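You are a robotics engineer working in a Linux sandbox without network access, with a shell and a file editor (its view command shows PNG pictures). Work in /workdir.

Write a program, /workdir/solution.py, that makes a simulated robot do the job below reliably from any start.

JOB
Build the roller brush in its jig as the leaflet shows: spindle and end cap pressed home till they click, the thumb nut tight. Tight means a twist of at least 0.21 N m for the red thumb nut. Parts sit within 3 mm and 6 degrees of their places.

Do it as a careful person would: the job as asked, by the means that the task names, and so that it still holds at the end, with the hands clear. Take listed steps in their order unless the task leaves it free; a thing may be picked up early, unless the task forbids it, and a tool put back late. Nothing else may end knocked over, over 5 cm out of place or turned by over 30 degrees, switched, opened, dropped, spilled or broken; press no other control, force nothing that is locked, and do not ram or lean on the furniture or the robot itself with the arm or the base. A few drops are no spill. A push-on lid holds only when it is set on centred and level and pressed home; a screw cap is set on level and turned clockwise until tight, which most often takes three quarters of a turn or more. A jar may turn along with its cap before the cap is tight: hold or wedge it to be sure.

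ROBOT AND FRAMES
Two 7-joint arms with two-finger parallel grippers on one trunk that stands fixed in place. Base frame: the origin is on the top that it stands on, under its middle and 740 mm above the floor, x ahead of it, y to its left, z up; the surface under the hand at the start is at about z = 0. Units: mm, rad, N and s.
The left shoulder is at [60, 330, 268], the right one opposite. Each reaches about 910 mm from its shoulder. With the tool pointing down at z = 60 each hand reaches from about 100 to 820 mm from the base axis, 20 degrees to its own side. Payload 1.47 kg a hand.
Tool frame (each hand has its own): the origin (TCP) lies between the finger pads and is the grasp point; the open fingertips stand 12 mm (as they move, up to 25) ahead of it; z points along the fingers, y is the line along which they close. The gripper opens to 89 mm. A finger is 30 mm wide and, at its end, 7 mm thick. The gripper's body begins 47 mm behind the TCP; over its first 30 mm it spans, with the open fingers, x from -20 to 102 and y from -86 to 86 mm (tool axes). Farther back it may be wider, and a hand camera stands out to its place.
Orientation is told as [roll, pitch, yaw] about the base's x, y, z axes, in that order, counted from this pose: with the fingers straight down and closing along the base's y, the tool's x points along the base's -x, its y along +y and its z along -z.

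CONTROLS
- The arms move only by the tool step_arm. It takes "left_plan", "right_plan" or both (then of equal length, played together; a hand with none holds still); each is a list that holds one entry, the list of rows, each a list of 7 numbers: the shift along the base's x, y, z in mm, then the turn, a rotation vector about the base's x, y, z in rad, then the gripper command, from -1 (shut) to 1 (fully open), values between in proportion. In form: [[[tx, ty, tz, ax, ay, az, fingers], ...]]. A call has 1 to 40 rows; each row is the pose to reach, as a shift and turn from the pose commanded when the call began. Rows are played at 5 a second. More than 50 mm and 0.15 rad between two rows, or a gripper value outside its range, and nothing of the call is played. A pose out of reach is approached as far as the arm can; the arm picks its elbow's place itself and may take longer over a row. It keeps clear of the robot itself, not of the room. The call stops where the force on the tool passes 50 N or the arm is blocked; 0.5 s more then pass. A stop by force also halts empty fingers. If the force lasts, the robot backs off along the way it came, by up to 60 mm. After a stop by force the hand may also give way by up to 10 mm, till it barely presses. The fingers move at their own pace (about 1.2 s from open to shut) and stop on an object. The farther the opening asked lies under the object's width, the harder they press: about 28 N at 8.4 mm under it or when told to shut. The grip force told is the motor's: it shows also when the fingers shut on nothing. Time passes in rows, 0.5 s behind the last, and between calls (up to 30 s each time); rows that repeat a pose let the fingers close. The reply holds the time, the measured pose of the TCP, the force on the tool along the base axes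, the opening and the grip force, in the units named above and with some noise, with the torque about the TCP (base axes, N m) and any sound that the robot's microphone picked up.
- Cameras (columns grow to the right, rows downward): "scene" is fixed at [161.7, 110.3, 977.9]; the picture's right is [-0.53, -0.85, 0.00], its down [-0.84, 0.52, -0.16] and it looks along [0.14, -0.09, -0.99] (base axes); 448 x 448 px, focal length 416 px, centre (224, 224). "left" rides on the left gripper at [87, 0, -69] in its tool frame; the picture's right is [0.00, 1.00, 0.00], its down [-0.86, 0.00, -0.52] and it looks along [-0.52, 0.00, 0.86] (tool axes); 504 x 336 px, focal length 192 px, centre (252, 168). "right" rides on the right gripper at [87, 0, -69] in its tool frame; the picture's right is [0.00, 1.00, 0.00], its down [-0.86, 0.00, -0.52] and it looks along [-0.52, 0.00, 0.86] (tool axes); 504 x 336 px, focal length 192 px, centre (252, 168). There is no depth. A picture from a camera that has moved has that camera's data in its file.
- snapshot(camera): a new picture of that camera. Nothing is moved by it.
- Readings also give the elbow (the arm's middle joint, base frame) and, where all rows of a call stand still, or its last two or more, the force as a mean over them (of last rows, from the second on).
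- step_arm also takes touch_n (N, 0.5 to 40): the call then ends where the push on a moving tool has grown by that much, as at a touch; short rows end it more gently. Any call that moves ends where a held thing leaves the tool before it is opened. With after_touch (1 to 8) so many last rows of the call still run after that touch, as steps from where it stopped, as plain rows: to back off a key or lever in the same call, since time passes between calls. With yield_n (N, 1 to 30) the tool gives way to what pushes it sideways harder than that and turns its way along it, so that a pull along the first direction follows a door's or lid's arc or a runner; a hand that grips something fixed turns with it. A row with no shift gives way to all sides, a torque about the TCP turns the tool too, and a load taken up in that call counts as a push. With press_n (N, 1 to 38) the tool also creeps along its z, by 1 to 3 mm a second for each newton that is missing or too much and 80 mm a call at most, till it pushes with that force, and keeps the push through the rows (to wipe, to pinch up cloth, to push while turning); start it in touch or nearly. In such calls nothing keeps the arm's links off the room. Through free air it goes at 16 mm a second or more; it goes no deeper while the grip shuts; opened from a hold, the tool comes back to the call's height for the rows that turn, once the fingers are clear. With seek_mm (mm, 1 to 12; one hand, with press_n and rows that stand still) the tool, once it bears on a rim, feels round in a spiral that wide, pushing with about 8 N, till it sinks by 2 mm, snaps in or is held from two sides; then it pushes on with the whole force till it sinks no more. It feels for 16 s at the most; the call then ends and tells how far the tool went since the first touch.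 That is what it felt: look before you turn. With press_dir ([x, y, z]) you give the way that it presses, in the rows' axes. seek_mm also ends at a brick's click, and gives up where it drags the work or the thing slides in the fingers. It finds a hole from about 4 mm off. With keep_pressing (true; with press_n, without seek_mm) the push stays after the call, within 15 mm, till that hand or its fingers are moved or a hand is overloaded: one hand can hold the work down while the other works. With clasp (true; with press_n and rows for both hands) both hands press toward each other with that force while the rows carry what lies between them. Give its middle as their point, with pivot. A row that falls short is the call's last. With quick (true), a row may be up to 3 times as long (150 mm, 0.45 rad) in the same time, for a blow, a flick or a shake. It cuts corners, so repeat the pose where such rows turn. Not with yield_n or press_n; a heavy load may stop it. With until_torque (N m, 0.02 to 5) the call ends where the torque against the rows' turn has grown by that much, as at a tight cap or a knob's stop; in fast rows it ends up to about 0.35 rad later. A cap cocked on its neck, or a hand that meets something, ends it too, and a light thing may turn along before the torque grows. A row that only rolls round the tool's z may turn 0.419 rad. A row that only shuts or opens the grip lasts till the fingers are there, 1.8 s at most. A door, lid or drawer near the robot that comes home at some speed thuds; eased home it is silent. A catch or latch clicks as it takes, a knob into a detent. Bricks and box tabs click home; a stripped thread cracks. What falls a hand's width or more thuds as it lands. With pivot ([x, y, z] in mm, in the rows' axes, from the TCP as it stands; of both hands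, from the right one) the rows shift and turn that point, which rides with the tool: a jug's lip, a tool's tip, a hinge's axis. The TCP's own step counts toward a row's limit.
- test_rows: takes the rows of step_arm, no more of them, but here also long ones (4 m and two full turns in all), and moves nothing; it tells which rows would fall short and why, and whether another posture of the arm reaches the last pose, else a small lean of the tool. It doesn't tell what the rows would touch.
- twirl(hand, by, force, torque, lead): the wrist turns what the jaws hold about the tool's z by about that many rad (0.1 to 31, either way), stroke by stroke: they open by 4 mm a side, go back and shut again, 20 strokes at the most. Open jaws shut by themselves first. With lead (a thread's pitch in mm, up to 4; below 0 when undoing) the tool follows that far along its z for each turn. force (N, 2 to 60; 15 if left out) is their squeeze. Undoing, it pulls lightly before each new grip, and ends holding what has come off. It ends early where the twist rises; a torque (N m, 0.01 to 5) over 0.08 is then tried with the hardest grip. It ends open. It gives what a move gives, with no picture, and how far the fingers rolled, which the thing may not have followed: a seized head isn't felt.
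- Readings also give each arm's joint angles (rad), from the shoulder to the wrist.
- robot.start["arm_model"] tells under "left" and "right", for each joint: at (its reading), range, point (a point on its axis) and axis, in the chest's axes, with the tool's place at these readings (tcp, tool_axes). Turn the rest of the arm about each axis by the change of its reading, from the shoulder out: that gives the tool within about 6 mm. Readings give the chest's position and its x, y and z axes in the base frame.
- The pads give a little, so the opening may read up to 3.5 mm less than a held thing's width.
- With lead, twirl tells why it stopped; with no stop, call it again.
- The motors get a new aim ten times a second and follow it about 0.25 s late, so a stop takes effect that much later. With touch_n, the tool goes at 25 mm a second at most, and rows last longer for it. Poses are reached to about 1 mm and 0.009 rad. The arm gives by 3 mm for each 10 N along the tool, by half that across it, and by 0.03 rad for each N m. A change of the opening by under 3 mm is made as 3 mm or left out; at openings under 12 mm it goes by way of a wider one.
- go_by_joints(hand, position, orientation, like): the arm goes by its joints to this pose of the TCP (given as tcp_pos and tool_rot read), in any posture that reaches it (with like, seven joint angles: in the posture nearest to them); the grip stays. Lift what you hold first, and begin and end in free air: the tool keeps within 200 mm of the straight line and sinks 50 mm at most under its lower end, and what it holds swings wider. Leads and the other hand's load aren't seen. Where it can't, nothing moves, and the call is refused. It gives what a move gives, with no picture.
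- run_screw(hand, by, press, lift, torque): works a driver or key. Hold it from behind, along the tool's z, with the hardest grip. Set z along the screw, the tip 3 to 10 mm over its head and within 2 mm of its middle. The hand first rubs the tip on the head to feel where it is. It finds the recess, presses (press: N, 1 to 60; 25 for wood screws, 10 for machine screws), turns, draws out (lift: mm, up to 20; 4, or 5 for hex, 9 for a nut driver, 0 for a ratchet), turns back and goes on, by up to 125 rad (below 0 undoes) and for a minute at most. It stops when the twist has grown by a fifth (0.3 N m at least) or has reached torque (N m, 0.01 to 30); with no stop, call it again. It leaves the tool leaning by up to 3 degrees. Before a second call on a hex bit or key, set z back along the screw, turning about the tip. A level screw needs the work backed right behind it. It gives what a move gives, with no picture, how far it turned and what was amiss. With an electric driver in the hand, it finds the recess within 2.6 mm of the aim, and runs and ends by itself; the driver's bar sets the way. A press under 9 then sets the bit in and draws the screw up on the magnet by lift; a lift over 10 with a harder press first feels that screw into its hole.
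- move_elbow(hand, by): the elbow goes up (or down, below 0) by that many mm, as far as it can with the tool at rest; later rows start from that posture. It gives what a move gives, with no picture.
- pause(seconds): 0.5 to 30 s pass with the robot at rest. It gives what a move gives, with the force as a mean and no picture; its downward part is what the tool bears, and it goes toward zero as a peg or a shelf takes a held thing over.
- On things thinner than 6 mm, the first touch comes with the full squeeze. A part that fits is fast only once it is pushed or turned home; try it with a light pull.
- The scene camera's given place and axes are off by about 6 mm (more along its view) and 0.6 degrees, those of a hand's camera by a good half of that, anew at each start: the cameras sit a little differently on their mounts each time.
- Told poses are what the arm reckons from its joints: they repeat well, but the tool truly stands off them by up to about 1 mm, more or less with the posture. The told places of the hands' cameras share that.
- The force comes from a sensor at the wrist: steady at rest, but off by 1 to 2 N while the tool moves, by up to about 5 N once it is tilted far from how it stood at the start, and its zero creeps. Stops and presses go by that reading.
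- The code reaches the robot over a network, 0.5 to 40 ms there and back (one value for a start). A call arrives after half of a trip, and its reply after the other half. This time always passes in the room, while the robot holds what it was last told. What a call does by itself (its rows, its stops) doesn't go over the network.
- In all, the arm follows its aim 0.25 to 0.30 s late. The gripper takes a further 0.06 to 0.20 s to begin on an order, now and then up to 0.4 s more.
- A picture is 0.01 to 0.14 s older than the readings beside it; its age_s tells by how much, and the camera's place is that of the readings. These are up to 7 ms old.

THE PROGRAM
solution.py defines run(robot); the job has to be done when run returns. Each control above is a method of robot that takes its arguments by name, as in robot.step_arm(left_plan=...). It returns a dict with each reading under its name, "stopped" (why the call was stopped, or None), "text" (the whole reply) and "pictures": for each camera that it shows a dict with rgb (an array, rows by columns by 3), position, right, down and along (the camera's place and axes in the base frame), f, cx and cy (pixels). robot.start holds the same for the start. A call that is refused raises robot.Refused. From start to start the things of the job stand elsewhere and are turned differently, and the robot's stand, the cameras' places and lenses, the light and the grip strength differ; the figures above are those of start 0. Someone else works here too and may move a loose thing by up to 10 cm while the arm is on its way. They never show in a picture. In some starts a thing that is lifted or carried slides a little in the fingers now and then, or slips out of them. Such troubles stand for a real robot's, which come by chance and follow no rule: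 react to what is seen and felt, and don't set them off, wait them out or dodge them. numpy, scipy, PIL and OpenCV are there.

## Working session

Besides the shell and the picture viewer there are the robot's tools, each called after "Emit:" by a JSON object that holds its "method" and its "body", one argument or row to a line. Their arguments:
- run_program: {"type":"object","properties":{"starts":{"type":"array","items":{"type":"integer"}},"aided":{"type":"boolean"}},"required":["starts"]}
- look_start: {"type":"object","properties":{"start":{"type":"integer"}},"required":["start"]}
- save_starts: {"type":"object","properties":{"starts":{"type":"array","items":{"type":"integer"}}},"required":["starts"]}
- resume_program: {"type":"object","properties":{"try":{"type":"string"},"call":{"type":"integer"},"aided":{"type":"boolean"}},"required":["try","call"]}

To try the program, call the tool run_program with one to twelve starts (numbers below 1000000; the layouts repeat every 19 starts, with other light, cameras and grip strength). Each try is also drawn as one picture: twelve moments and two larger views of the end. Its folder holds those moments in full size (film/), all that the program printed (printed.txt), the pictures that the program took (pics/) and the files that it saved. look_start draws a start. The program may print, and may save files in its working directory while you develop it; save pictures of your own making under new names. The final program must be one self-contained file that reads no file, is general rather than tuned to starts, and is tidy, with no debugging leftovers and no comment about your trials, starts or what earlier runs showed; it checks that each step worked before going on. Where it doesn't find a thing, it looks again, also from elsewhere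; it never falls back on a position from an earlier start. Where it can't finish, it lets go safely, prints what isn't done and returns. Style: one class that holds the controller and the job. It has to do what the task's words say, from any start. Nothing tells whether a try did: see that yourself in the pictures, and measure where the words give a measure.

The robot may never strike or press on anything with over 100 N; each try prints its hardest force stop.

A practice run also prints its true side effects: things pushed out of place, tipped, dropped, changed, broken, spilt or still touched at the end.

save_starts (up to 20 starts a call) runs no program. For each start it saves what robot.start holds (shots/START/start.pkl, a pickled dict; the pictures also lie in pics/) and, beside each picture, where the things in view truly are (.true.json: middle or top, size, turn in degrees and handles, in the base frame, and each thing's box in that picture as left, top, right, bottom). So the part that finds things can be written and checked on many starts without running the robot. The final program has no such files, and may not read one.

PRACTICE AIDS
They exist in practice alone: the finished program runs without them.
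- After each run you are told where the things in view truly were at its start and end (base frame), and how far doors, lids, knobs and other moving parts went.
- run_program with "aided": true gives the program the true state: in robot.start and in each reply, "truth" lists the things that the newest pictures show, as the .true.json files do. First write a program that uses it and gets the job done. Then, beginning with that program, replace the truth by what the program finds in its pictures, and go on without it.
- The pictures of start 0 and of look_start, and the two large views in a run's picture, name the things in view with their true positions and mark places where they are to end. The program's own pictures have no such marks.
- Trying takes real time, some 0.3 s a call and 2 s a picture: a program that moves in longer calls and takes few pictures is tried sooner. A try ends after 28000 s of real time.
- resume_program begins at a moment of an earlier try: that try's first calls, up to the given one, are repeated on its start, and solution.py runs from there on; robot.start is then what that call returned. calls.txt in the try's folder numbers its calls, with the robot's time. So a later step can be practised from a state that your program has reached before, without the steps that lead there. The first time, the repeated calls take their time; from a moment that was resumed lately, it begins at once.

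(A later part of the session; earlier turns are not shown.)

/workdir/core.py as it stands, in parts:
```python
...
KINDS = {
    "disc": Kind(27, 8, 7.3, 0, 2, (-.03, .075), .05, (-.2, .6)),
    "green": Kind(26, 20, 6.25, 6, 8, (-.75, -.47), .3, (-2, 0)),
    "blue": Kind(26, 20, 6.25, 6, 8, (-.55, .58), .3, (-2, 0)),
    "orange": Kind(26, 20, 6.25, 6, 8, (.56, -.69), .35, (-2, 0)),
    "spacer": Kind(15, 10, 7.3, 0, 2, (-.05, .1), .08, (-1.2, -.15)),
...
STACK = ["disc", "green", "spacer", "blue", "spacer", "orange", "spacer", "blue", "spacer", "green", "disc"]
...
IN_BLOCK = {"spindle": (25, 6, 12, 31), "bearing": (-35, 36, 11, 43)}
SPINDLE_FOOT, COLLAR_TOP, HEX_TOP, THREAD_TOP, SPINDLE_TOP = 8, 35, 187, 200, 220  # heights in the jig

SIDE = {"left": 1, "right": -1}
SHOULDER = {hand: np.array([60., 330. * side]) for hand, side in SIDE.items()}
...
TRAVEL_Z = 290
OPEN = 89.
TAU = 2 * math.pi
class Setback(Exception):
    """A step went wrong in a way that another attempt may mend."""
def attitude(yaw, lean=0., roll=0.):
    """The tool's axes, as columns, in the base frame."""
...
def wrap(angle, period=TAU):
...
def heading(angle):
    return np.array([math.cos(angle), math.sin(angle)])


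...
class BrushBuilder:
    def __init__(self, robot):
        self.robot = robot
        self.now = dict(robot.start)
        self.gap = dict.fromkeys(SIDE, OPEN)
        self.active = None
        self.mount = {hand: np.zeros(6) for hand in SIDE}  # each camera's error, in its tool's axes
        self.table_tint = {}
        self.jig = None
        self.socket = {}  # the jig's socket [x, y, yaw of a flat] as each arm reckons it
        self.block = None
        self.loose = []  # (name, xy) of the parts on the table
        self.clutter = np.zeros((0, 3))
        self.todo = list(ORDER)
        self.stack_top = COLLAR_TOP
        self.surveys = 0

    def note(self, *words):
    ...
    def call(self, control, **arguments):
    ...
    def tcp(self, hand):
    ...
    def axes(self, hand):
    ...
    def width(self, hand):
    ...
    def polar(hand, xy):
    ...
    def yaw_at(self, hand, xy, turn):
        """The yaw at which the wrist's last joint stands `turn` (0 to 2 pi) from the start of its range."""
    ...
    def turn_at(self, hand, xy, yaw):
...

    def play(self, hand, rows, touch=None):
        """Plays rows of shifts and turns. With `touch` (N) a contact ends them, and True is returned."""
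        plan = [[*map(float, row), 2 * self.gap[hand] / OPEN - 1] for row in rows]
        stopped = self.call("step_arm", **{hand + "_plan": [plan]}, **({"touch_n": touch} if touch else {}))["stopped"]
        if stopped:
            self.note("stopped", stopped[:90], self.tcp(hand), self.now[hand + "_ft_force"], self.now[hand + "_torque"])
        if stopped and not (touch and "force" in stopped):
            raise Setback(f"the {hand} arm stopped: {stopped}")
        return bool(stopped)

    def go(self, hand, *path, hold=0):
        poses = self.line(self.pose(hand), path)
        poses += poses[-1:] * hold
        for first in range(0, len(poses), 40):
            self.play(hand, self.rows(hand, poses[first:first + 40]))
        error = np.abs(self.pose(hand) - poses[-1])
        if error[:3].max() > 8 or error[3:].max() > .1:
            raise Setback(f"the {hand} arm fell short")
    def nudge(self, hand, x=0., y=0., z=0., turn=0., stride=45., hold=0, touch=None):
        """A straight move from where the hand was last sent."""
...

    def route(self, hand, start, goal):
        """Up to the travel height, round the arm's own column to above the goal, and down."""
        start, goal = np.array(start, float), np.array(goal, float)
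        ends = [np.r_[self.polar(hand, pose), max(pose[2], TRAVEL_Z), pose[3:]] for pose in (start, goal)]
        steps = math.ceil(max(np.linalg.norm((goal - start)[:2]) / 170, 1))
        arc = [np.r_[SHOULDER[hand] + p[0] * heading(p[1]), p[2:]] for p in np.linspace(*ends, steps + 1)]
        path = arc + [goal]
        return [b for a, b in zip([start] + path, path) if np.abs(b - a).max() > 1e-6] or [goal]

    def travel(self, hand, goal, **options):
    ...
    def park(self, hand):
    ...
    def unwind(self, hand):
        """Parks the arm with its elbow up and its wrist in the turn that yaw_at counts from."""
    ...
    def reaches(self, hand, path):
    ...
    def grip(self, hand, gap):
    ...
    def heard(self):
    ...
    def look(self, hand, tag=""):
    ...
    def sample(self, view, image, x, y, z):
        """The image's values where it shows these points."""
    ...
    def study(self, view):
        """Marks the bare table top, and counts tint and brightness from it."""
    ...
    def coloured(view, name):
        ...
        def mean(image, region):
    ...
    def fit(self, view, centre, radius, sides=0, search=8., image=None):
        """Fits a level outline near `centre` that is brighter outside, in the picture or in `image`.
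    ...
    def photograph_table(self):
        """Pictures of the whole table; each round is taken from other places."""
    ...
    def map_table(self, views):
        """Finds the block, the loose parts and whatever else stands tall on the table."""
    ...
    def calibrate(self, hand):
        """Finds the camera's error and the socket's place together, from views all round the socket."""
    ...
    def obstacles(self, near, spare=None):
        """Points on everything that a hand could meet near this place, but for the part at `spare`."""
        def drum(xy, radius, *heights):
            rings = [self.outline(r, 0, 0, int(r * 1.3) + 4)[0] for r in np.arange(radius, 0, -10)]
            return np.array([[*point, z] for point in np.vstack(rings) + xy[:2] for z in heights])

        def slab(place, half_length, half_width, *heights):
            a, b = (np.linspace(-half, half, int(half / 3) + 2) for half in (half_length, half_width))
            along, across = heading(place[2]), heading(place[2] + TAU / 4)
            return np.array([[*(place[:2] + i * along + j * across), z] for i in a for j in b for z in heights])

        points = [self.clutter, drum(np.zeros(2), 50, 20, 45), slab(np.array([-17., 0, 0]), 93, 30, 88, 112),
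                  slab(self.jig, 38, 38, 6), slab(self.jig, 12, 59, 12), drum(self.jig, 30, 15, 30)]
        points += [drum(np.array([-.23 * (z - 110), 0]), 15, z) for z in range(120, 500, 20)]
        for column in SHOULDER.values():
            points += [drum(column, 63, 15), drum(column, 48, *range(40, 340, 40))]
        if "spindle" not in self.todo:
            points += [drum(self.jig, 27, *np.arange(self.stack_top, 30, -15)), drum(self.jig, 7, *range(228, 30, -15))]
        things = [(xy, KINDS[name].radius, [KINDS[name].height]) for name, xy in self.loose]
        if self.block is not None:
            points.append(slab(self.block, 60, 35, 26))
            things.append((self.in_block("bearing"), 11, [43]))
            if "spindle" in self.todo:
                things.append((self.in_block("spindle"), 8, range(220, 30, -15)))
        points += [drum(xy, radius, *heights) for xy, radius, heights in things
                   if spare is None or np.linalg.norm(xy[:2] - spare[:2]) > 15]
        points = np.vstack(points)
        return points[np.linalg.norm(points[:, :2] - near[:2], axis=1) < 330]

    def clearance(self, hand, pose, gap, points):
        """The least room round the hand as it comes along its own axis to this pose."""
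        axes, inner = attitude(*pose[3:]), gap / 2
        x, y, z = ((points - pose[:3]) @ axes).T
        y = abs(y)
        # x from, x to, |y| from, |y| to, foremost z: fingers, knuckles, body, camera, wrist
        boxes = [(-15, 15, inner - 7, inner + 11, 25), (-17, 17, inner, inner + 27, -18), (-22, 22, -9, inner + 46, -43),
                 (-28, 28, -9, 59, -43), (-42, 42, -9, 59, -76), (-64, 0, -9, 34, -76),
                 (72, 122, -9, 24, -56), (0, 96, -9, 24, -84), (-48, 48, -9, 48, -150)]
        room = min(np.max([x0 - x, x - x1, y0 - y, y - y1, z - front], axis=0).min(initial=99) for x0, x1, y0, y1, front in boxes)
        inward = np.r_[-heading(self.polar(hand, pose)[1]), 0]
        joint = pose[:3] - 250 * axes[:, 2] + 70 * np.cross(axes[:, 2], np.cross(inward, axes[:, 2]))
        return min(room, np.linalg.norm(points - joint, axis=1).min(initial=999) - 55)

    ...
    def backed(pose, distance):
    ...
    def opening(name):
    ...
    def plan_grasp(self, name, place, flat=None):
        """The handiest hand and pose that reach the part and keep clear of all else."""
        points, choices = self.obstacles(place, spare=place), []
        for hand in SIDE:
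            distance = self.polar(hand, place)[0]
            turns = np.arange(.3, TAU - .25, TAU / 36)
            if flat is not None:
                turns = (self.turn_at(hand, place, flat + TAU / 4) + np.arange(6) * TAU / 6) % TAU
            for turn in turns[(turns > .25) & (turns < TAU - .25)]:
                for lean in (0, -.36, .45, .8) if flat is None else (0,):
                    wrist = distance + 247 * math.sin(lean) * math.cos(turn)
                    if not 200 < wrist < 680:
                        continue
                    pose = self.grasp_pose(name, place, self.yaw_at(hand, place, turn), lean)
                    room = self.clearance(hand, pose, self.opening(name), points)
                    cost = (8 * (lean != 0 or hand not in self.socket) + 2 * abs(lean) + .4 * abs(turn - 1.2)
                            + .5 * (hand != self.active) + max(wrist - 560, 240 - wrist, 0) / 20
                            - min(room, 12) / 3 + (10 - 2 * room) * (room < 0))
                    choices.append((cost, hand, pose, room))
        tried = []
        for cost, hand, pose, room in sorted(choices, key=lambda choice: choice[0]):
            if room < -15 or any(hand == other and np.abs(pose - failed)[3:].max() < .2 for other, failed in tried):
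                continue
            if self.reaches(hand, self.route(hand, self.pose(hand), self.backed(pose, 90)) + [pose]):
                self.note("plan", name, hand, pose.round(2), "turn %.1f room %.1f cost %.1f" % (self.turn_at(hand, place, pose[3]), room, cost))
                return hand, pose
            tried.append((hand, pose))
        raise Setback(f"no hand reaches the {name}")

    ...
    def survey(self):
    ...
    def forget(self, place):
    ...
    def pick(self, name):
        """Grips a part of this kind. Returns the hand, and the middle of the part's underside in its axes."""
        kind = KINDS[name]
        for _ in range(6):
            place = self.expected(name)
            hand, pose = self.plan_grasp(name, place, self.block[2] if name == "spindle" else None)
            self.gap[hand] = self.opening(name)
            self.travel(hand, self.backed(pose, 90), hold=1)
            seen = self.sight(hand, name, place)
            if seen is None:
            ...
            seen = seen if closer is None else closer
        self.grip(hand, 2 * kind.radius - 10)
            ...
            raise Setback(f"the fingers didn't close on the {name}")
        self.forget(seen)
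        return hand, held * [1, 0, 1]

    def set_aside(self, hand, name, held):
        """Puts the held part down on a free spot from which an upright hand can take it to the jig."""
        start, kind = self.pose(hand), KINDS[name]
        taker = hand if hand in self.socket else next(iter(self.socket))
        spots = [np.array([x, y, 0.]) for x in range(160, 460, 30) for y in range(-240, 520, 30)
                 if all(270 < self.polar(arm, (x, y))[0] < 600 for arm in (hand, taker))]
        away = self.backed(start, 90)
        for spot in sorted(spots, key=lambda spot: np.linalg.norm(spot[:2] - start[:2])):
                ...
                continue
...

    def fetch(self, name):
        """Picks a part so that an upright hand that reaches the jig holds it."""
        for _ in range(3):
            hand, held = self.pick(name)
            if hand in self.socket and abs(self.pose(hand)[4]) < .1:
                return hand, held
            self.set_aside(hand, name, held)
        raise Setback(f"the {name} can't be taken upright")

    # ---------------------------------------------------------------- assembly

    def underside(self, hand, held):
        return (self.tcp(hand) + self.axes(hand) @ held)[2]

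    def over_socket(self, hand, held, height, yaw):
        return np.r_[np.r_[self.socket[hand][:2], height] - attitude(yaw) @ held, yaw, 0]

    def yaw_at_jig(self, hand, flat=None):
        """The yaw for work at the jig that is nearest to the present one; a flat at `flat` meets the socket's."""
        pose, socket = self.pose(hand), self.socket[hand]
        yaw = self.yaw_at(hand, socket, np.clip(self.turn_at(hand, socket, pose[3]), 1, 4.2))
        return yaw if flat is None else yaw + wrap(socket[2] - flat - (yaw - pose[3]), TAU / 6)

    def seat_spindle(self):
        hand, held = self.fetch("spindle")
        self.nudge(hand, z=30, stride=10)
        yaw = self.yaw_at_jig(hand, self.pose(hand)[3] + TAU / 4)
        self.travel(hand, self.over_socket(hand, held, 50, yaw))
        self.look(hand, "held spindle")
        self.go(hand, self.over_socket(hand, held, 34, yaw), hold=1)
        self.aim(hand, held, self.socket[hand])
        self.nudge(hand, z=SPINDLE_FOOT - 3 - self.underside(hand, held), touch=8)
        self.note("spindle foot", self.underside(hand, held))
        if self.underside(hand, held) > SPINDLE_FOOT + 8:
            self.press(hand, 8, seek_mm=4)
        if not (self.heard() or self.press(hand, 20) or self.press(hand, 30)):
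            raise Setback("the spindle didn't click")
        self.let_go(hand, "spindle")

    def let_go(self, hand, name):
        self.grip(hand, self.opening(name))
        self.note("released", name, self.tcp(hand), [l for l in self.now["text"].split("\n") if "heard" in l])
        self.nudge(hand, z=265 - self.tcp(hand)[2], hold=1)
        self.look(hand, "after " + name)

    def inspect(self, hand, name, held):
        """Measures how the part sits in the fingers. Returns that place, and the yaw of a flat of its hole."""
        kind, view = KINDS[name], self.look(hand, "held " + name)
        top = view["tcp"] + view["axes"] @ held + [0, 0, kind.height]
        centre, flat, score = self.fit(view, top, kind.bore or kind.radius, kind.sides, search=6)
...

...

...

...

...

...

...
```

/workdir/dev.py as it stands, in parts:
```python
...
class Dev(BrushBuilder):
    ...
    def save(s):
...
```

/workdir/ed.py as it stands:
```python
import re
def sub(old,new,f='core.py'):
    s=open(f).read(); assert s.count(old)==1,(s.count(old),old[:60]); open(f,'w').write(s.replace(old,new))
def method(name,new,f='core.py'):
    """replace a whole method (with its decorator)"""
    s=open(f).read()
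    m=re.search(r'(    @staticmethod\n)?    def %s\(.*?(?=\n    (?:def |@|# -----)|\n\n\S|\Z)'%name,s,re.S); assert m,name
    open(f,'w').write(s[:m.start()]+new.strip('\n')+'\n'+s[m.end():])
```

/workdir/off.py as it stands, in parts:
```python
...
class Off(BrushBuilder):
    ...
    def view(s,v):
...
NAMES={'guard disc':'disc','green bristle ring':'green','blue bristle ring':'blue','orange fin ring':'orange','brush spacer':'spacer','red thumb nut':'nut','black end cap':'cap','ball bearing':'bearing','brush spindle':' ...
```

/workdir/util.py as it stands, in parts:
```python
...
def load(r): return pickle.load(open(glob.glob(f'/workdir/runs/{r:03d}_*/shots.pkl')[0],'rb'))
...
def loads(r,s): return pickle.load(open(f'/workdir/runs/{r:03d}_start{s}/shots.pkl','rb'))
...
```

Emit:
{"method": "resume_program", "body": {
  "try": "018_start11",
  "call": 88,
  "aided": true
}}

```text
start 11: the program ran to its end; ended at 126 s after 5 calls; force stops 1, the hardest at 68 N; side effects: none; picture: runs/019_start11/film.png
truly, at the start (base frame, mm): guard disc middle [400.0, 60.0, 4.0], turned 79.0 degrees; green bristle ring middle [324.0, 281.0, 10.0], turned 65.0 degrees; brush spacer middle [69.0, -241.0, 5.0], turned -147.0 degrees; blue bristle ring middle [23.0, 183.0, 10.0], turned 2.0 degrees; brush spacer middle [261.0, -142.0, 5.0], turned -36.0 degrees; orange fin ring middle [327.0, 423.0, 10.0], turned -7.0 degrees; brush spacer middle [434.0, -236.0, 5.0], turned -82.0 degrees; blue bristle ring middle [218.0, 109.0, 10.0], turned 123.0 degrees; brush spacer middle [116.0, 60.0, 5.0], turned -26.0 degrees; green bristle ring middle [359.0, 173.0, 10.0], turned 173.0 degrees; guard disc middle [327.0, -63.0, 4.0], turned -24.0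 degrees; ball bearing middle [420.0, -105.0, 40.0], turned -90.0 degrees; brush spindle middle [420.0, -165.0, 112.0], turned -90.0 degrees; red thumb nut middle [206.0, -169.0, 6.0], turned -149.0 degrees; black end cap middle [321.0, -189.0, 10.0], turned -84.0 degrees; dip tube middle [415.0, -300.0, 71.0], turned -90.0 degrees
truly, at the end (base frame, mm): guard disc middle [400.0, 60.0, 4.0], turned 79.0 degrees; green bristle ring middle [324.0, 281.0, 10.0], turned 65.0 degrees; brush spacer middle [69.0, -241.0, 5.0], turned -147.0 degrees; blue bristle ring middle [23.0, 183.0, 10.0], turned 2.0 degrees; brush spacer middle [261.0, -142.0, 5.0], turned -36.0 degrees; orange fin ring middle [327.0, 423.0, 10.0], turned -7.0 degrees; brush spacer middle [434.0, -236.0, 5.0], turned -82.0 degrees; blue bristle ring middle [218.0, 109.0, 10.0], turned 123.0 degrees; brush spacer middle [116.0, 60.0, 5.0], turned -26.0 degrees; green bristle ring middle [359.0, 173.0, 10.0], turned 173.0 degrees; guard disc middle [327.0, -63.0, 4.0], turned -24.0 degrees; ball bearing middle [420.0, -105.0, 40.0], turned -90.0 degrees; brush spindle middle [310.0, 60.0, 114.0], turned -91.0 degrees; red thumb nut middle [206.0, -169.0, 6.0], turned -149.0 degrees; spindle block middle [420.0, -140.0, 21.0], turned -90.0 degrees; roller brush leaflet middle [604.0, 26.0, 133.0], turned -92.0 degrees
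start [309.8  62.9 173.9] [-0.002, 0.003, -1.075] [-4.1, -3.8, 24.1] [-0.3, 0.5, 0.07] 12.0 False None
38 [308.3  61.  172.7] [0.002, 0.012, -1.075] [-0.5, -0.9, 2.6] [0.24, 0.19, -0.06] 12.0 True stopped in row 4 (right hand): the force on the tool passed its limit at 68 N (the readings are from after the stop); the commanded pose is now the measured one
time_s: 123.5
left_tcp_pos: [330.8, 499.0, 339.6]
left_tool_rot: [0.0, 0.001, 1.198]
left_ft_force: [0.0, 0.0, 0.3]
left_mean force: [0.12, -0.06, 0.38]
left_torque: [0.0, 0.0, -0.01]
left_grip_width: 88.8
left_grasp_force: 0.0
left_joint angles: [-0.269, -0.555, -0.211, 2.215, -0.112, 1.473, -2.382]
left_elbow: [-50.0, 311.1, 544.1]
right_tcp_pos: [308.3, 61.0, 172.7]
right_tool_rot: [0.002, 0.012, -1.075]
right_ft_force: [-0.5, -0.9, 2.6]
right_mean force: [-7.52, -9.53, 34.35]
right_torque: [0.24, 0.19, -0.06]
right_grip_width: 12.0
right_grasp_force: 24.2
right_joint angles: [-0.798, -0.187, 1.756, 2.159, 0.239, 0.955, -1.243]
right_elbow: [51.8, -248.1, 553.9]
right joints allow a turn about the tool's z of: [4.189, -1.92]
chest position: [-0.1, -0.1, 267.9]
chest axes: [[1.0, 0.0, 0.0], [0.0, 1.0, 0.0], [0.0, 0.0, 1.0]]
heard: snap
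stops so far: 1, the hardest at 68 N
stopped in row 4 (right hand): the force on the tool passed its limit at 68 N (the readings are from after the stop); the commanded pose is now the measured one
open [308.3  61.  172.9] [0.002, 0.011, -1.075] [0.4, -0.4, 1.1] [-0.01, 0.07, -0.01] 40.5 False None
[{'name': 'brush spindle', 'centre': [310.0, 60.0, 114.0], 'size': [24.0, 24.0, 212.0], 'yaw': -91.0, 'tilt': 0, 'foot_top_z': [8.0, 220.0]}, {'name': 'spindle block', 'centre': [420.0, -140.0, 21.0], 'size': [120.0, 70.0, 41.0], 'yaw': -90.0, 'tilt': 0, 'foot_top_z': [0.0, 41.0]}]
```

```bash
cd /workdir && cat > x1.py <<'E'
def run(robot):
    b=Dev(robot); h='right'; b.gap[h]=2
    def rep(t): print(t,b.now['time_s'],b.tcp(h),b.now[h+'_tool_rot'],b.now[h+'_ft_force'],b.now[h+'_torque'],b.width(h),b.heard(),b.now['stopped'] if 'stopped' in b.now else '')
    rep('start')
    for k in range(6):
        b.nudge(h,z=-3,stride=1,touch=40); rep('step')
        if b.heard(): break
    for stride in (1,2):
        b.nudge(h,z=-24,stride=stride,touch=40); rep('push')
    print(b.now['text'][-500:])
    b.grip(h,40); rep('open')
    b.nudge(h,z=80); b.look(h,'b'); print([t for t in b.shots[-1]['truth'] if 'spindle' in t['name']])
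    b.save()
E
cat core.py dev.py x1.py > solution.py
```

```text
(no output)
```

Emit:
{"method": "resume_program", "body": {
  "try": "018_start11",
  "call": 86,
  "aided": true
}}

```text
start 11: the program ran to its end; ended at 133 s after 11 calls; force stops 1, the hardest at 53 N; side effects: none; picture: runs/020_start11/film.png
truly, at the start (base frame, mm): guard disc middle [400.0, 60.0, 4.0], turned 79.0 degrees; green bristle ring middle [324.0, 281.0, 10.0], turned 65.0 degrees; brush spacer middle [69.0, -241.0, 5.0], turned -147.0 degrees; blue bristle ring middle [23.0, 183.0, 10.0], turned 2.0 degrees; brush spacer middle [261.0, -142.0, 5.0], turned -36.0 degrees; orange fin ring middle [327.0, 423.0, 10.0], turned -7.0 degrees; brush spacer middle [434.0, -236.0, 5.0], turned -82.0 degrees; blue bristle ring middle [218.0, 109.0, 10.0], turned 123.0 degrees; brush spacer middle [116.0, 60.0, 5.0], turned -26.0 degrees; green bristle ring middle [359.0, 173.0, 10.0], turned 173.0 degrees; guard disc middle [327.0, -63.0, 4.0], turned -24.0 degrees; ball bearing middle [420.0, -105.0, 40.0], turned -90.0 degrees; brush spindle middle [420.0, -165.0, 112.0], turned -90.0 degrees; red thumb nut middle [206.0, -169.0, 6.0], turned -149.0 degrees; black end cap middle [321.0, -189.0, 10.0], turned -84.0 degrees; dip tube middle [415.0, -300.0, 71.0], turned -90.0 degrees
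truly, at the end (base frame, mm): guard disc middle [400.0, 60.0, 4.0], turned 79.0 degrees; green bristle ring middle [324.0, 281.0, 10.0], turned 65.0 degrees; brush spacer middle [69.0, -241.0, 5.0], turned -147.0 degrees; blue bristle ring middle [23.0, 183.0, 10.0], turned 2.0 degrees; brush spacer middle [261.0, -142.0, 5.0], turned -36.0 degrees; orange fin ring middle [327.0, 423.0, 10.0], turned -7.0 degrees; brush spacer middle [434.0, -236.0, 5.0], turned -82.0 degrees; blue bristle ring middle [218.0, 109.0, 10.0], turned 123.0 degrees; brush spacer middle [116.0, 60.0, 5.0], turned -26.0 degrees; green bristle ring middle [359.0, 173.0, 10.0], turned 173.0 degrees; guard disc middle [327.0, -63.0, 4.0], turned -24.0 degrees; ball bearing middle [420.0, -105.0, 40.0], turned -90.0 degrees; brush spindle middle [310.0, 60.0, 114.0], turned -91.0 degrees; red thumb nut middle [206.0, -169.0, 6.0], turned -149.0 degrees; spindle block middle [420.0, -140.0, 21.0], turned -90.0 degrees; roller brush leaflet middle [604.0, 26.0, 133.0], turned -92.0 degrees
start 119.2 [308.3  60.1 181.7] [0.005, 0.0, -1.077] [0.3, -0.1, 0.7] [0.03, 0.05, 0.0] 12.0 False stopped in row 1 (right hand): the force on the tool changed by as much as was asked; the commanded pose now lies on the row's line, as far along as the tool got
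step 120.3 [308.7  60.7 181.4] [0.002, -0.002, -1.077] [-0.4, -1.3, 6.8] [-0.15, 0.14, 0.0] 12.0 False None
step 121.5 [309.1  61.1 181.3] [0.003, 0.0, -1.077] [-0.6, -1.3, 13.0] [-0.25, 0.19, -0.01] 12.0 False None
step 122.7 [309.7  62.  181.2] [0.002, 0.0, -1.075] [-1.8, -2.4, 18.9] [-0.3, 0.24, 0.04] 12.0 False None
step 123.9 [310.1  62.6 180.1] [0.002, 0.003, -1.075] [-2.1, -3.4, 21.3] [-0.27, 0.34, 0.03] 12.4 False None
step 125.1 [309.8  62.8 177.8] [0.002, 0.005, -1.075] [-2.2, -2.3, 21.9] [-0.24, 0.31, 0.03] 12.4 False None
step 126.3 [309.5  63.  175. ] [0.002, 0.005, -1.075] [-1.8, -2.4, 21.9] [-0.24, 0.45, 0.03] 12.4 False None
push 128.0 [308.5  61.  172.9] [0.003, 0.01, -1.075] [-3.1, -3.2, 4.3] [0.08, 0.02, -0.08] 12.0 True stopped in row 6 (right hand): the force on the tool passed its limit at 53 N (the readings are from after the stop); the commanded pose is now the measured one
push 130.0 [308.4  61.  172.9] [0.003, 0.01, -1.075] [-1.2, -2.3, 2.7] [0.04, -0.02, 0.01] 12.0 False stopped in row 7 (right hand): the force on the tool changed by as much as was asked; the commanded pose now lies on the row's line, as far along as the tool got
 12.0
right_grasp_force: 23.8
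right_joint angles: [-0.791, -0.187, 1.751, 2.162, 0.234, 0.951, -1.241]
right_elbow: [52.1, -248.9, 554.0]
right joints allow a turn about the tool's z of: [4.189, -1.92]
chest position: [-0.1, -0.1, 267.9]
chest axes: [[1.0, 0.0, 0.0], [0.0, 1.0, 0.0], [0.0, 0.0, 1.0]]
stops so far: 1, the hardest at 53 N
stopped in row 7 (right hand): the force on the tool changed by as much as was asked; the commanded pose now lies on the row's line, as far along as the tool got
open 131.6 [308.6  61.3 173.1] [0.009, 0.012, -1.075] [-1.9, -3.2, 3.4] [0.14, -0.08, -0.01] 40.5 False None
[{'name': 'brush spindle', 'centre': [310.0, 60.0, 114.0], 'size': [24.0, 24.0, 212.0], 'yaw': -91.0, 'tilt': 0, 'foot_top_z': [8.0, 220.0]}, {'name': 'spindle block', 'centre': [420.0, -140.0, 21.0], 'size': [120.0, 70.0, 41.0], 'yaw': -90.0, 'tilt': 0, 'foot_top_z': [0.0, 41.0]}]
```

```bash
cd /workdir && cat > h2.py <<'E'
from off import *
def shows(b,view,name,top,socket):
    kind=KINDS[name]
    away=math.atan2(*(socket[:2]-view['position'][:2])[::-1])
    angles=away+np.linspace(.9,TAU-.9,40)[:,None]
    radii=np.linspace(min(kind.bore+3,kind.radius-4),kind.radius-2.5,6)
    return b.sample(view,b.coloured(view,name),socket[0]+radii*np.cos(angles),socket[1]+radii*np.sin(angles),top).mean()
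for st in (7,0):
    S=pickle.load(open(f'runs/018_start{st}/state.pkl','rb'))
    b=Off(True); b.__dict__.update(S)
    A=[b.study(b.view(s)) for s in loads(18,st) if s['tag'].startswith('after')]
    top=35
    for prev,v in zip(A,A[1:]):
        name=v['tag'].split()[1]; top+=KINDS[name].height
        if name=='cap': top=224
        print(st,name,top,'now %.2f before %.2f hang %.2f'%(shows(b,v,name,top,b.socket[v['hand']]),shows(b,prev,name,top,b.socket[prev['hand']]),shows(b,v,name,183+KINDS[name].height,b.socket[v['hand']])))
E
python3 h2.py
cat > h3.py <<'E'
from off import *
def sag(b,view,name,place):
    kind=KINDS[name]
    image=np.log(view['rgb'].astype(np.float32)+8)
    image=cv2.GaussianBlur(image,(0,0),.6)
    toward=math.atan2(*(view['position'][:2]-place[:2])[::-1])
    arcs=[(kind.radius,kind.height,math.pi,.8),(kind.radius,0,0,.8),(kind.radius,kind.height,0,.8)]
    if kind.bore: arcs+=[(kind.bore,kind.height,0,.9),(kind.bore,kind.height,math.pi,.9)]
    drops=np.arange(-4,16,.25)[:,None]
    total=0
    for r,h,mid,half in arcs:
        a=toward+mid+np.linspace(-half,half,25)
        inner,outer=(b.sample(view,image,place[0]+(r+d)*np.cos(a),place[1]+(r+d)*np.sin(a),place[2]+h-drops) for d in (-.7,.7))
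        total=total+np.tanh(np.linalg.norm(outer-inner,axis=2)*5).mean(1)/len(arcs)
    k=total.argmax()
    far=np.abs(drops[:,0]-drops[k,0])>2
    return drops[k,0],total[k],total[far].max()
for st in (7,0):
    S=pickle.load(open(f'runs/018_start{st}/state.pkl','rb'))
    b=Off(True); b.__dict__.update(S)
    import re
    G=[l for l in open(f'runs/018_start{st}/log.txt') if 'gripped' in l]
    for s in loads(18,st):
        if s['tag'].startswith('held') and 'spindle' not in s['tag']:
            name=s['tag'].split()[1]
            g=[l for l in G if float(l.split()[0])<s['time']][-1]
            held=np.array(re.search(r'\[(.*?)\]',g).group(1).split(),float)*[1,0,1]
            place=s['tcp']+s['axes']@held
            t=[x for x in (s['truth']['things'] if isinstance(s['truth'],dict) else s['truth']) if NAMES.get(x['name'])==name and x['centre'][2]>220]
            print(st,name,'%.2f %.2f %.2f'%sag(b,b.view(s),name,place),place.round(1),[(x['centre'],x['foot_top_z'],x['tilt']) for x in t])
E
python3 h3.py
```

```text
7 disc 43 now 1.00 before 1.00 hang 0.06
7 green 63 now 0.96 before 0.00 hang 0.00
7 spacer 73 now 0.89 before 0.00 hang 0.04
7 blue 93 now 0.99 before 0.00 hang 0.00
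7 spacer 103 now 0.95 before 0.00 hang 0.11
7 orange 123 now 0.93 before 0.00 hang 0.00
7 spacer 133 now 0.99 before 0.00 hang 0.00
7 blue 153 now 0.98 before 0.00 hang 0.14
7 spacer 163 now 0.98 before 0.00 hang 0.31
7 green 183 now 0.96 before 0.00 hang 0.59
7 disc 191 now 1.00 before 0.00 hang 1.00
7 nut 203 now 0.93 before 0.00 hang 0.94
7 bearing 210 now 1.00 before 0.00 hang 0.10
7 cap 224 now 1.00 before 0.16 hang 0.91
0 disc 43 now 1.00 before 1.00 hang 0.14
0 green 63 now 0.96 before 0.00 hang 0.00
0 spacer 73 now 0.91 before 0.00 hang 0.02
0 blue 93 now 0.97 before 0.00 hang 0.00
0 spacer 103 now 0.97 before 0.00 hang 0.00
7 disc 0.00 0.67 0.43 [311.1 109.2 234.7] [([311.0, 110.0, 239.0], [235.0, 243.0], 0)]
7 green 0.00 0.79 0.66 [310.6 109.1 234.2] [([309.0, 110.0, 244.0], [234.0, 254.0], 1)]
7 spacer -1.00 0.80 0.66 [311.2 109.7 233.9] [([310.0, 110.0, 239.0], [234.0, 244.0], 0)]
7 blue 0.75 0.76 0.67 [311.  109.2 234. ] [([309.0, 109.0, 244.0], [234.0, 254.0], 0)]
7 spacer 0.50 0.80 0.65 [311.  109.  233.8] [([310.0, 110.0, 239.0], [234.0, 244.0], 0)]
7 orange 1.00 0.74 0.69 [310.1 110.1 234. ] [([310.0, 110.0, 244.0], [234.0, 254.0], 0)]
7 spacer -0.25 0.84 0.69 [309.9 110.5 234.8] [([311.0, 111.0, 240.0], [235.0, 245.0], 1)]
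7 blue 0.50 0.79 0.66 [310.1 109.6 233.3] [([310.0, 109.0, 243.0], [233.0, 254.0], 1)]
7 spacer 0.25 0.86 0.71 [310.  110.4 233.9] [([311.0, 110.0, 239.0], [234.0, 244.0], 0)]
7 green 0.25 0.78 0.68 [310.7 109.2 234.1] [([309.0, 109.0, 244.0], [234.0, 254.0], 0)]
7 disc 0.00 0.82 0.51 [308.9 109.9 233.8] [([309.0, 110.0, 238.0], [234.0, 242.0], 0)]
7 nut 0.25 0.95 0.74 [311.6 109.6 234.2] [([310.0, 111.0, 240.0], [234.0, 246.0], 0)]
7 bearing 5.50 0.89 0.86 [311.1 109.5 233.8] [([310.0, 110.0, 237.0], [233.0, 241.0], 0)]
7 cap -0.75 0.87 0.70 [311.  110.3 234.6] [([311.0, 110.0, 244.0], [234.0, 254.0], 1)]
0 disc 0.25 0.79 0.54 [358.8   9.9 233.9] [([360.0, 10.0, 238.0], [234.0, 242.0], 0)]
0 green 0.25 0.79 0.68 [359.8   9.8 232.9] [([360.0, 10.0, 243.0], [233.0, 253.0], 0)]
0 spacer -1.25 0.83 0.71 [359.3   9.3 233.2] [([360.0, 9.0, 238.0], [233.0, 244.0], 1)]
0 blue 0.75 0.77 0.65 [359.3   9.7 233.3] [([360.0, 10.0, 243.0], [233.0, 253.0], 0)]
0 spacer -0.50 0.84 0.73 [359.5   9.4 233.9] [([361.0, 9.0, 239.0], [234.0, 244.0], 0)]
```

```bash
cd /workdir && cp core.py old/core_018.py && cat > p1.py <<'E'
from ed import *
sub('''        self.active = None
        self.mount''','''        self.active = None
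        self.holding = None  # name of the part in the active hand
        self.held = None  # the middle of its underside, in the tool's axes
        self.mount''')
method('play','''
    def play(self, hand, rows, touch=None):
        """Plays rows of shifts and turns. With `touch` (N) a contact ends them, and True is returned."""
        plan = [[*map(float, row), 2 * self.gap[hand] / OPEN - 1] for row in rows]
        stopped = self.call("step_arm", **{hand + "_plan": [plan]}, **({"touch_n": touch} if touch else {}))["stopped"]
        if stopped:
            self.note("stopped", stopped[:130], self.tcp(hand), self.now[hand + "_ft_force"], self.now[hand + "_torque"])
        self.check_hold(hand)
        if stopped and not (touch and "force" in stopped):
            raise Setback(f"the {hand} arm stopped: {stopped}")
        return bool(stopped)

    def check_hold(self, hand):
        if self.holding and abs(self.width(hand) - 2 * KINDS[self.holding].radius) > 4:
            lost, self.holding = self.holding, None
            raise Setback(f"the {lost} slipped out of the fingers")
''')
method('aim','''
    def aim(self, hand, within=.35):
        """Brings the held part over the socket."""
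        for _ in range(5):
            error = self.socket[hand][:2] - self.part(hand)[:2]
            self.note("aim", error.round(2))
            if np.linalg.norm(error) < within:
                return
            self.nudge(hand, *error)
''')
method('press','''
    def seek(self, hand):
        """Feels round for the hole with a light push."""
        still = [[0] * 6 + [2 * self.gap[hand] / OPEN - 1]] * 3
        reply = self.call("step_arm", **{hand + "_plan": [still]}, press_n=8, seek_mm=4)
        self.note("seek", self.part(hand), reply["stopped"], self.heard())
        self.check_hold(hand)

    def push_home(self, hand):
        """Pushes down slowly, up to the arm's force limit, till something is heard to snap in."""
        for touch in (20, 40, 40):
            self.nudge(hand, z=-30, stride=1 if touch == 20 else 1.5, touch=touch)
            self.note("push", touch, self.tcp(hand), self.heard())
            if self.heard():
                return True
        return False
''')
# forearm
sub('''        return min(room, np.linalg.norm(points - joint, axis=1).min(initial=999) - 55)''',
'''        tall = points[(points[:, 0] > 150) & (points[:, 2] > 100)]
        for along in (0, 60, 120, 180):  # the forearm, whose way to the elbow is known less and less well
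            centre = joint + along * (.8 * inward + [0, 0, .6])
            room = min(room, np.linalg.norm(tall - centre, axis=1).min(initial=999) - 58 - .3 * along)
        return room''')
sub('''                    if not 200 < wrist < 680:
''','''                    if not 200 < wrist < 680 or (lean > 0 and distance > 420):
''')
sub('''        return points[np.linalg.norm(points[:, :2] - near[:2], axis=1) < 330]''','''        return points[np.linalg.norm(points[:, :2] - near[:2], axis=1) < np.where(points[:, 2] > 100, 480, 300)]''')
sub('''            distance = self.polar(hand, place)[0]
''','''            distance = self.polar(hand, place)[0]
            if np.linalg.norm(place[:2] - SHOULDER[hand] * [1, -1]) < 150:
                continue
''')
sub('''"""Grips a part of this kind. Returns the hand, and the middle of the part's underside in its axes."""''','''"""Grips a part of this kind; returns the hand."""''')
sub('''        self.forget(seen)
        return hand, held * [1, 0, 1]
''','''        self.forget(seen)
        self.holding, self.held = name, held * [1, 0, 1]
        return hand

    def release(self, hand):
        name, self.holding = self.holding, None
        self.grip(hand, self.opening(name))
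        self.note("released", name, self.tcp(hand), [l for l in self.now["text"].split("\\n") if "heard" in l])
''')
method('set_aside','''
    def set_aside(self, hand):
        """Puts the held part down on a free spot from which an upright hand can take it to the jig."""
        name, start = self.holding, self.pose(hand)
        taker = hand if hand in self.socket else next(iter(self.socket))
        spots = [np.array([x, y, 0.]) for x in range(160, 460, 30) for y in range(-300, 580, 30)
                 if all(270 < self.polar(arm, (x, y))[0] < 600 for arm in (hand, taker))]
        away = self.backed(start, 90 * (start[2] < 100))
        for spot in sorted(spots, key=lambda spot: np.linalg.norm(spot[:2] - start[:2])):
            points = self.obstacles(spot)
            room = np.linalg.norm(points[:, :2] - spot[:2], axis=1)
            if np.any(room < np.where(points[:, 2] > 32, 110, KINDS[name].radius + 30)):
                continue
            yaw = self.yaw_at(hand, spot, self.turn_at(hand, start, start[3]))
            pose = np.r_[spot - attitude(yaw, start[4]) @ self.held, yaw, start[4]]
            above = pose + [0, 0, 30, 0, 0]
            if (self.clearance(hand, pose, self.opening(name), points) > 5
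                    and self.reaches(hand, [away] + self.route(hand, away, above) + [pose])):
                break
        else:
            raise Setback(f"there is no room to put the {name} down")
        self.note("aside", spot)
        self.go(hand, away, *self.route(hand, away, above))
        self.nudge(hand, z=-32, touch=4)
        self.release(hand)
        self.loose.append((name, spot[:2]))
        self.go(hand, self.backed(self.pose(hand), 60))
''')
method('fetch','''
    def fetch(self, name):
        """Picks a part so that an upright hand that reaches the jig holds it; returns that hand."""
        for _ in range(3):
            hand = self.pick(name)
            if hand in self.socket and abs(self.pose(hand)[4]) < .1:
                return hand
            self.set_aside(hand)
        raise Setback(f"the {name} can't be taken upright")
''')
s=open('core.py').read()
i=s.index('    # ---------------------------------------------------------------- assembly')
s=s[:i]+'''    # ---------------------------------------------------------------- assembly

    def part(self, hand):
        """Where the middle of the held part's underside is."""
        return self.tcp(hand) + self.axes(hand) @ self.held

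    def over_socket(self, hand, height, yaw):
        return np.r_[np.r_[self.socket[hand][:2], height] - attitude(yaw) @ self.held, yaw, 0]

    def yaw_at_jig(self, hand, flat=None):
        """The yaw for work at the jig that is nearest to the present one; a flat at `flat` meets the socket's."""
        pose, socket = self.pose(hand), self.socket[hand]
        yaw = self.yaw_at(hand, socket, np.clip(self.turn_at(hand, socket, pose[3]), 1, 4.2))
        return yaw if flat is None else yaw + wrap(socket[2] - flat - (yaw - pose[3]), TAU / 6)

    def seat(self, name):
        """The height at which the underside of this part, the next in turn, comes to lie."""
        return {"spindle": SPINDLE_FOOT, "cap": CAP_SEAT}.get(name, self.stack_top)

    def sag(self, view, name, place):
        """How far the held part has slid down the fingers, by the edges of its rims."""
        kind = KINDS[name]
        image = cv2.GaussianBlur(np.log(view["rgb"].astype(np.float32) + 8), (0, 0), .6)
        toward = math.atan2(*(view["position"] - place)[1::-1])
        arcs = [(kind.radius, kind.height, math.pi), (kind.radius, kind.height, 0), (kind.radius, 0, 0)]
        arcs += [(kind.bore, kind.height, 0), (kind.bore, kind.height, math.pi)] * (kind.bore > 0)
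        drops, score = np.arange(-2, kind.height - kind.tips - 1, .25), 0
        for radius, height, middle in arcs:
            c, s = heading(toward + middle + np.linspace(-.85, .85, 25)).T.T if False else (np.cos(toward + middle + np.linspace(-.85, .85, 25)), np.sin(toward + middle + np.linspace(-.85, .85, 25)))
            inner, outer = (self.sample(view, image, place[0] + r * c, place[1] + r * s, place[2] + height - drops[:, None])
                            for r in (radius - .7, radius + .7))
            score += np.tanh(5 * np.linalg.norm(outer - inner, axis=2)).mean(1) / len(arcs)
        return drops[(score - .005 * abs(drops)).argmax()]

    def inspect(self, hand):
        """Measures how the part hangs in the fingers; returns the yaw of a flat of its hole, if it has one."""
        name, kind, view = self.holding, KINDS[self.holding], self.look(hand, "held " + self.holding)
        sag = self.sag(view, name, self.part(hand))
        self.note("inspect", name, sag, self.width(hand))
        if sag > 1.5:
            self.held = self.held + [0, 0, sag]
        if kind.sides:
            return self.fit(view, self.part(hand) + [0, 0, kind.height], kind.bore, kind.sides, search=4)[1]
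        return None

    def lower(self, hand, goal, enough, rim, touch):
        """Lowers the held part to `goal`, or at least to `enough`, feeling for the way where it sticks.

        Above `rim` it has missed the hole; below, it is turned a little till its flats fit.
        """
        for twist in (.05, -.1, .15, -.2, .27, -.34, .42, -.5, 0):
            self.nudge(hand, z=goal - self.part(hand)[2], touch=touch)
            self.note("lowered", self.holding, self.part(hand).round(1), goal, self.now[hand + "_ft_force"])
            if self.part(hand)[2] < enough:
                return
            if self.part(hand)[2] > rim:
                self.seek(hand)
                if self.part(hand)[2] < enough:
                    return
            if self.part(hand)[2] > rim or KINDS[self.holding].sides:
                self.nudge(hand, z=4)
                self.nudge(hand, turn=twist)
        raise Setback(f"the {self.holding} sticks")

    def put_on(self, name, enough):
        """Fetches a part and threads it on the spindle, as far as the hand can follow; returns the hand."""
        hand = self.fetch(name)
        if name in IN_BLOCK:
            self.nudge(hand, z=15, stride=5)
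        self.travel(hand, self.over_socket(hand, SPINDLE_TOP + 20, self.yaw_at_jig(hand)), hold=1)
        flat = self.inspect(hand)
        self.go(hand, self.over_socket(hand, SPINDLE_TOP + 4, self.yaw_at_jig(hand, flat)), hold=1)
        self.aim(hand, .6 if name in STACK else .35)
        goal = max(self.seat(name) + (1 if name in STACK else -3), PALM_CLEAR - self.held[2])
        self.lower(hand, goal, max(enough, goal + 4), SPINDLE_TOP - 5 if name in STACK else enough, 9 if name in STACK else 5)
        return hand

    def shows(self, hand, name, underside):
        """Looks from above the jig whether this part is on the spindle at this height."""
        kind, socket = KINDS[name], self.socket[hand]
        self.travel(hand, [*socket[:2], TRAVEL_Z, self.yaw_at_jig(hand), 0], hold=1)
        view = self.study(self.look(hand, "after " + name))
        angles = math.atan2(*(socket - view["position"])[1::-1]) + np.linspace(.9, TAU - .9, 40)[:, None]
        radii = np.linspace(min(kind.bore + 3, kind.radius - 4), kind.radius - 2.5, 6)
        share = self.sample(view, self.coloured(view, name), socket[0] + radii * np.cos(angles),
                            socket[1] + radii * np.sin(angles), underside + kind.height).mean()
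        self.note("shows", name, underside, round(float(share), 2))
        return share > .6

    def seat_spindle(self):
        hand = self.fetch("spindle")
        self.nudge(hand, z=30, stride=10)
        yaw = self.yaw_at_jig(hand, self.pose(hand)[3] + TAU / 4)
        self.travel(hand, self.over_socket(hand, 60, yaw))
        self.look(hand, "held spindle")
        self.nudge(hand, z=-26, touch=5)
        self.aim(hand)
        self.lower(hand, SPINDLE_FOOT - 3, SPINDLE_FOOT + 10, SPINDLE_FOOT + 10, 8)
        if not (self.heard() or self.push_home(hand)):
            raise Setback("the spindle didn't click")
        self.release(hand)

    def screw_nut(self):
        hand = self.put_on("nut", THREAD_TOP + 3)
        self.holding = None
        for _ in range(6):
            reply = self.call("twirl", hand=hand, by=31, force=15, torque=.3, lead=1.25)
            self.note("twirl", reply["stopped"], self.part(hand), {k: v for k, v in reply.items() if not k.startswith(("left", "right", "chest", "text", "truth", "pict"))})
            if "torque asked" in (reply["stopped"] or ""):
                break
        else:
            raise Setback("the nut didn't get tight")
        self.grip(hand, self.opening("nut"))

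    def press_cap(self):
        hand = self.put_on("cap", CAP_SEAT + 4)
        snapped = self.heard()
        self.release(hand)
        if not snapped:
            self.nudge(hand, z=KINDS["cap"].height + 5)
            self.grip(hand, 0)
            self.nudge(hand, z=-15, touch=4)
            if not (self.heard() or self.push_home(hand)):
                raise Setback("the cap didn't click")

    def mount_part(self, name):
        if name == "spindle":
            return self.seat_spindle()
        if name == "nut":
            self.screw_nut()
        elif name == "cap":
            self.press_cap()
        else:
            self.release(self.put_on(name, self.seat(name) + 2.5))
        if not self.shows(self.active, name, self.seat(name)):
            raise Setback(f"the {name} isn't in its place")

    def recover(self):
        """Frees the hand, puts down what it holds and looks over the table again."""
        hand = self.active
        self.gap[hand] = self.gap[hand] if self.holding else max(self.gap[hand], self.width(hand) + 12)
        self.grip(hand, self.gap[hand])
        if self.tcp(hand)[2] < TRAVEL_Z:
            self.go(hand, self.backed(self.pose(hand), 60))
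        if self.holding:
            self.set_aside(hand)
        self.survey()

    def fell_into_place(self, name):
        if name not in STACK or sum(other == name for other, _ in self.loose) >= self.todo.count(name):
            return False
        return self.shows(self.active if self.active in self.socket else next(iter(self.socket)), name, self.seat(name))

    def prepare(self):
        for hand in SIDE:
            self.nudge(hand, z=340 - self.tcp(hand)[2])
        for hand in SIDE:
            self.unwind(hand)
        views = self.photograph_table()
        self.jig = self.spot(views, "jig")[0][1]
        self.map_table(views)
        for hand in ("right", "left"):
            if self.polar(hand, self.jig)[0] < 620:
                self.calibrate(hand)
        self.jig[2] = self.spot(views, "jig", self.jig, (100, 100))[0][1][2]
        self.map_table(views)

    def build(self):
        self.prepare()
        setbacks = 0
        while self.todo:
            name = self.todo[0]
            try:
                self.mount_part(name)
            except Setback as setback:
                print(f"Setback: {setback}.")
                self.note("SETBACK", setback)
                setbacks += 1
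                if setbacks > 3:
                    raise
                self.recover()
                if not self.fell_into_place(name):
                    continue
            self.stack_top += KINDS[name].height * (name != "spindle")
            self.todo.pop(0)
            setbacks = 0
        self.park(self.active)
'''
s=s.replace('''            c, s = heading(toward + middle + np.linspace(-.85, .85, 25)).T.T if False else (np.cos(toward + middle + np.linspace(-.85, .85, 25)), np.sin(toward + middle + np.linspace(-.85, .85, 25)))
''','''            c, s = heading(toward + middle + np.linspace(-.85, .85, 25))
''')
s=s.replace("np.array([math.cos(angle), math.sin(angle)])","np.array([np.cos(angle), np.sin(angle)])")
s=s.replace('''SPINDLE_FOOT, COLLAR_TOP, HEX_TOP, THREAD_TOP, SPINDLE_TOP = 8, 35, 187, 200, 220  # heights in the jig
''','''SPINDLE_FOOT, COLLAR_TOP, THREAD_TOP, CAP_SEAT, SPINDLE_TOP = 8, 35, 200, 205, 220  # heights in the jig
PALM_CLEAR = 181  # the lowest that the TCP can go on the spindle's axis
''')
s=s.replace("\n\n\n    def route","\n\n    def route")
open('core.py','w').write(s)
E
python3 p1.py && cat >> dev.py <<'E'
    def recover(s):
        s.note('TEXT',s.now['text'][-400:].replace('\n',' | '))
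        s.look(s.active,'setback'); s.save()
        super().recover()
E
cat > r2.py <<'E'
def run(robot):
    b=Dev(robot)
    try: b.build(); print('DONE')
    except Setback as e: print('GAVE UP',b.todo[0],e)
    finally: b.save()
E
cat core.py dev.py r2.py > solution.py; python3 -c "import solution"; python3 -m pyflakes core.py 2>/dev/null
```

```text
(no output)
```

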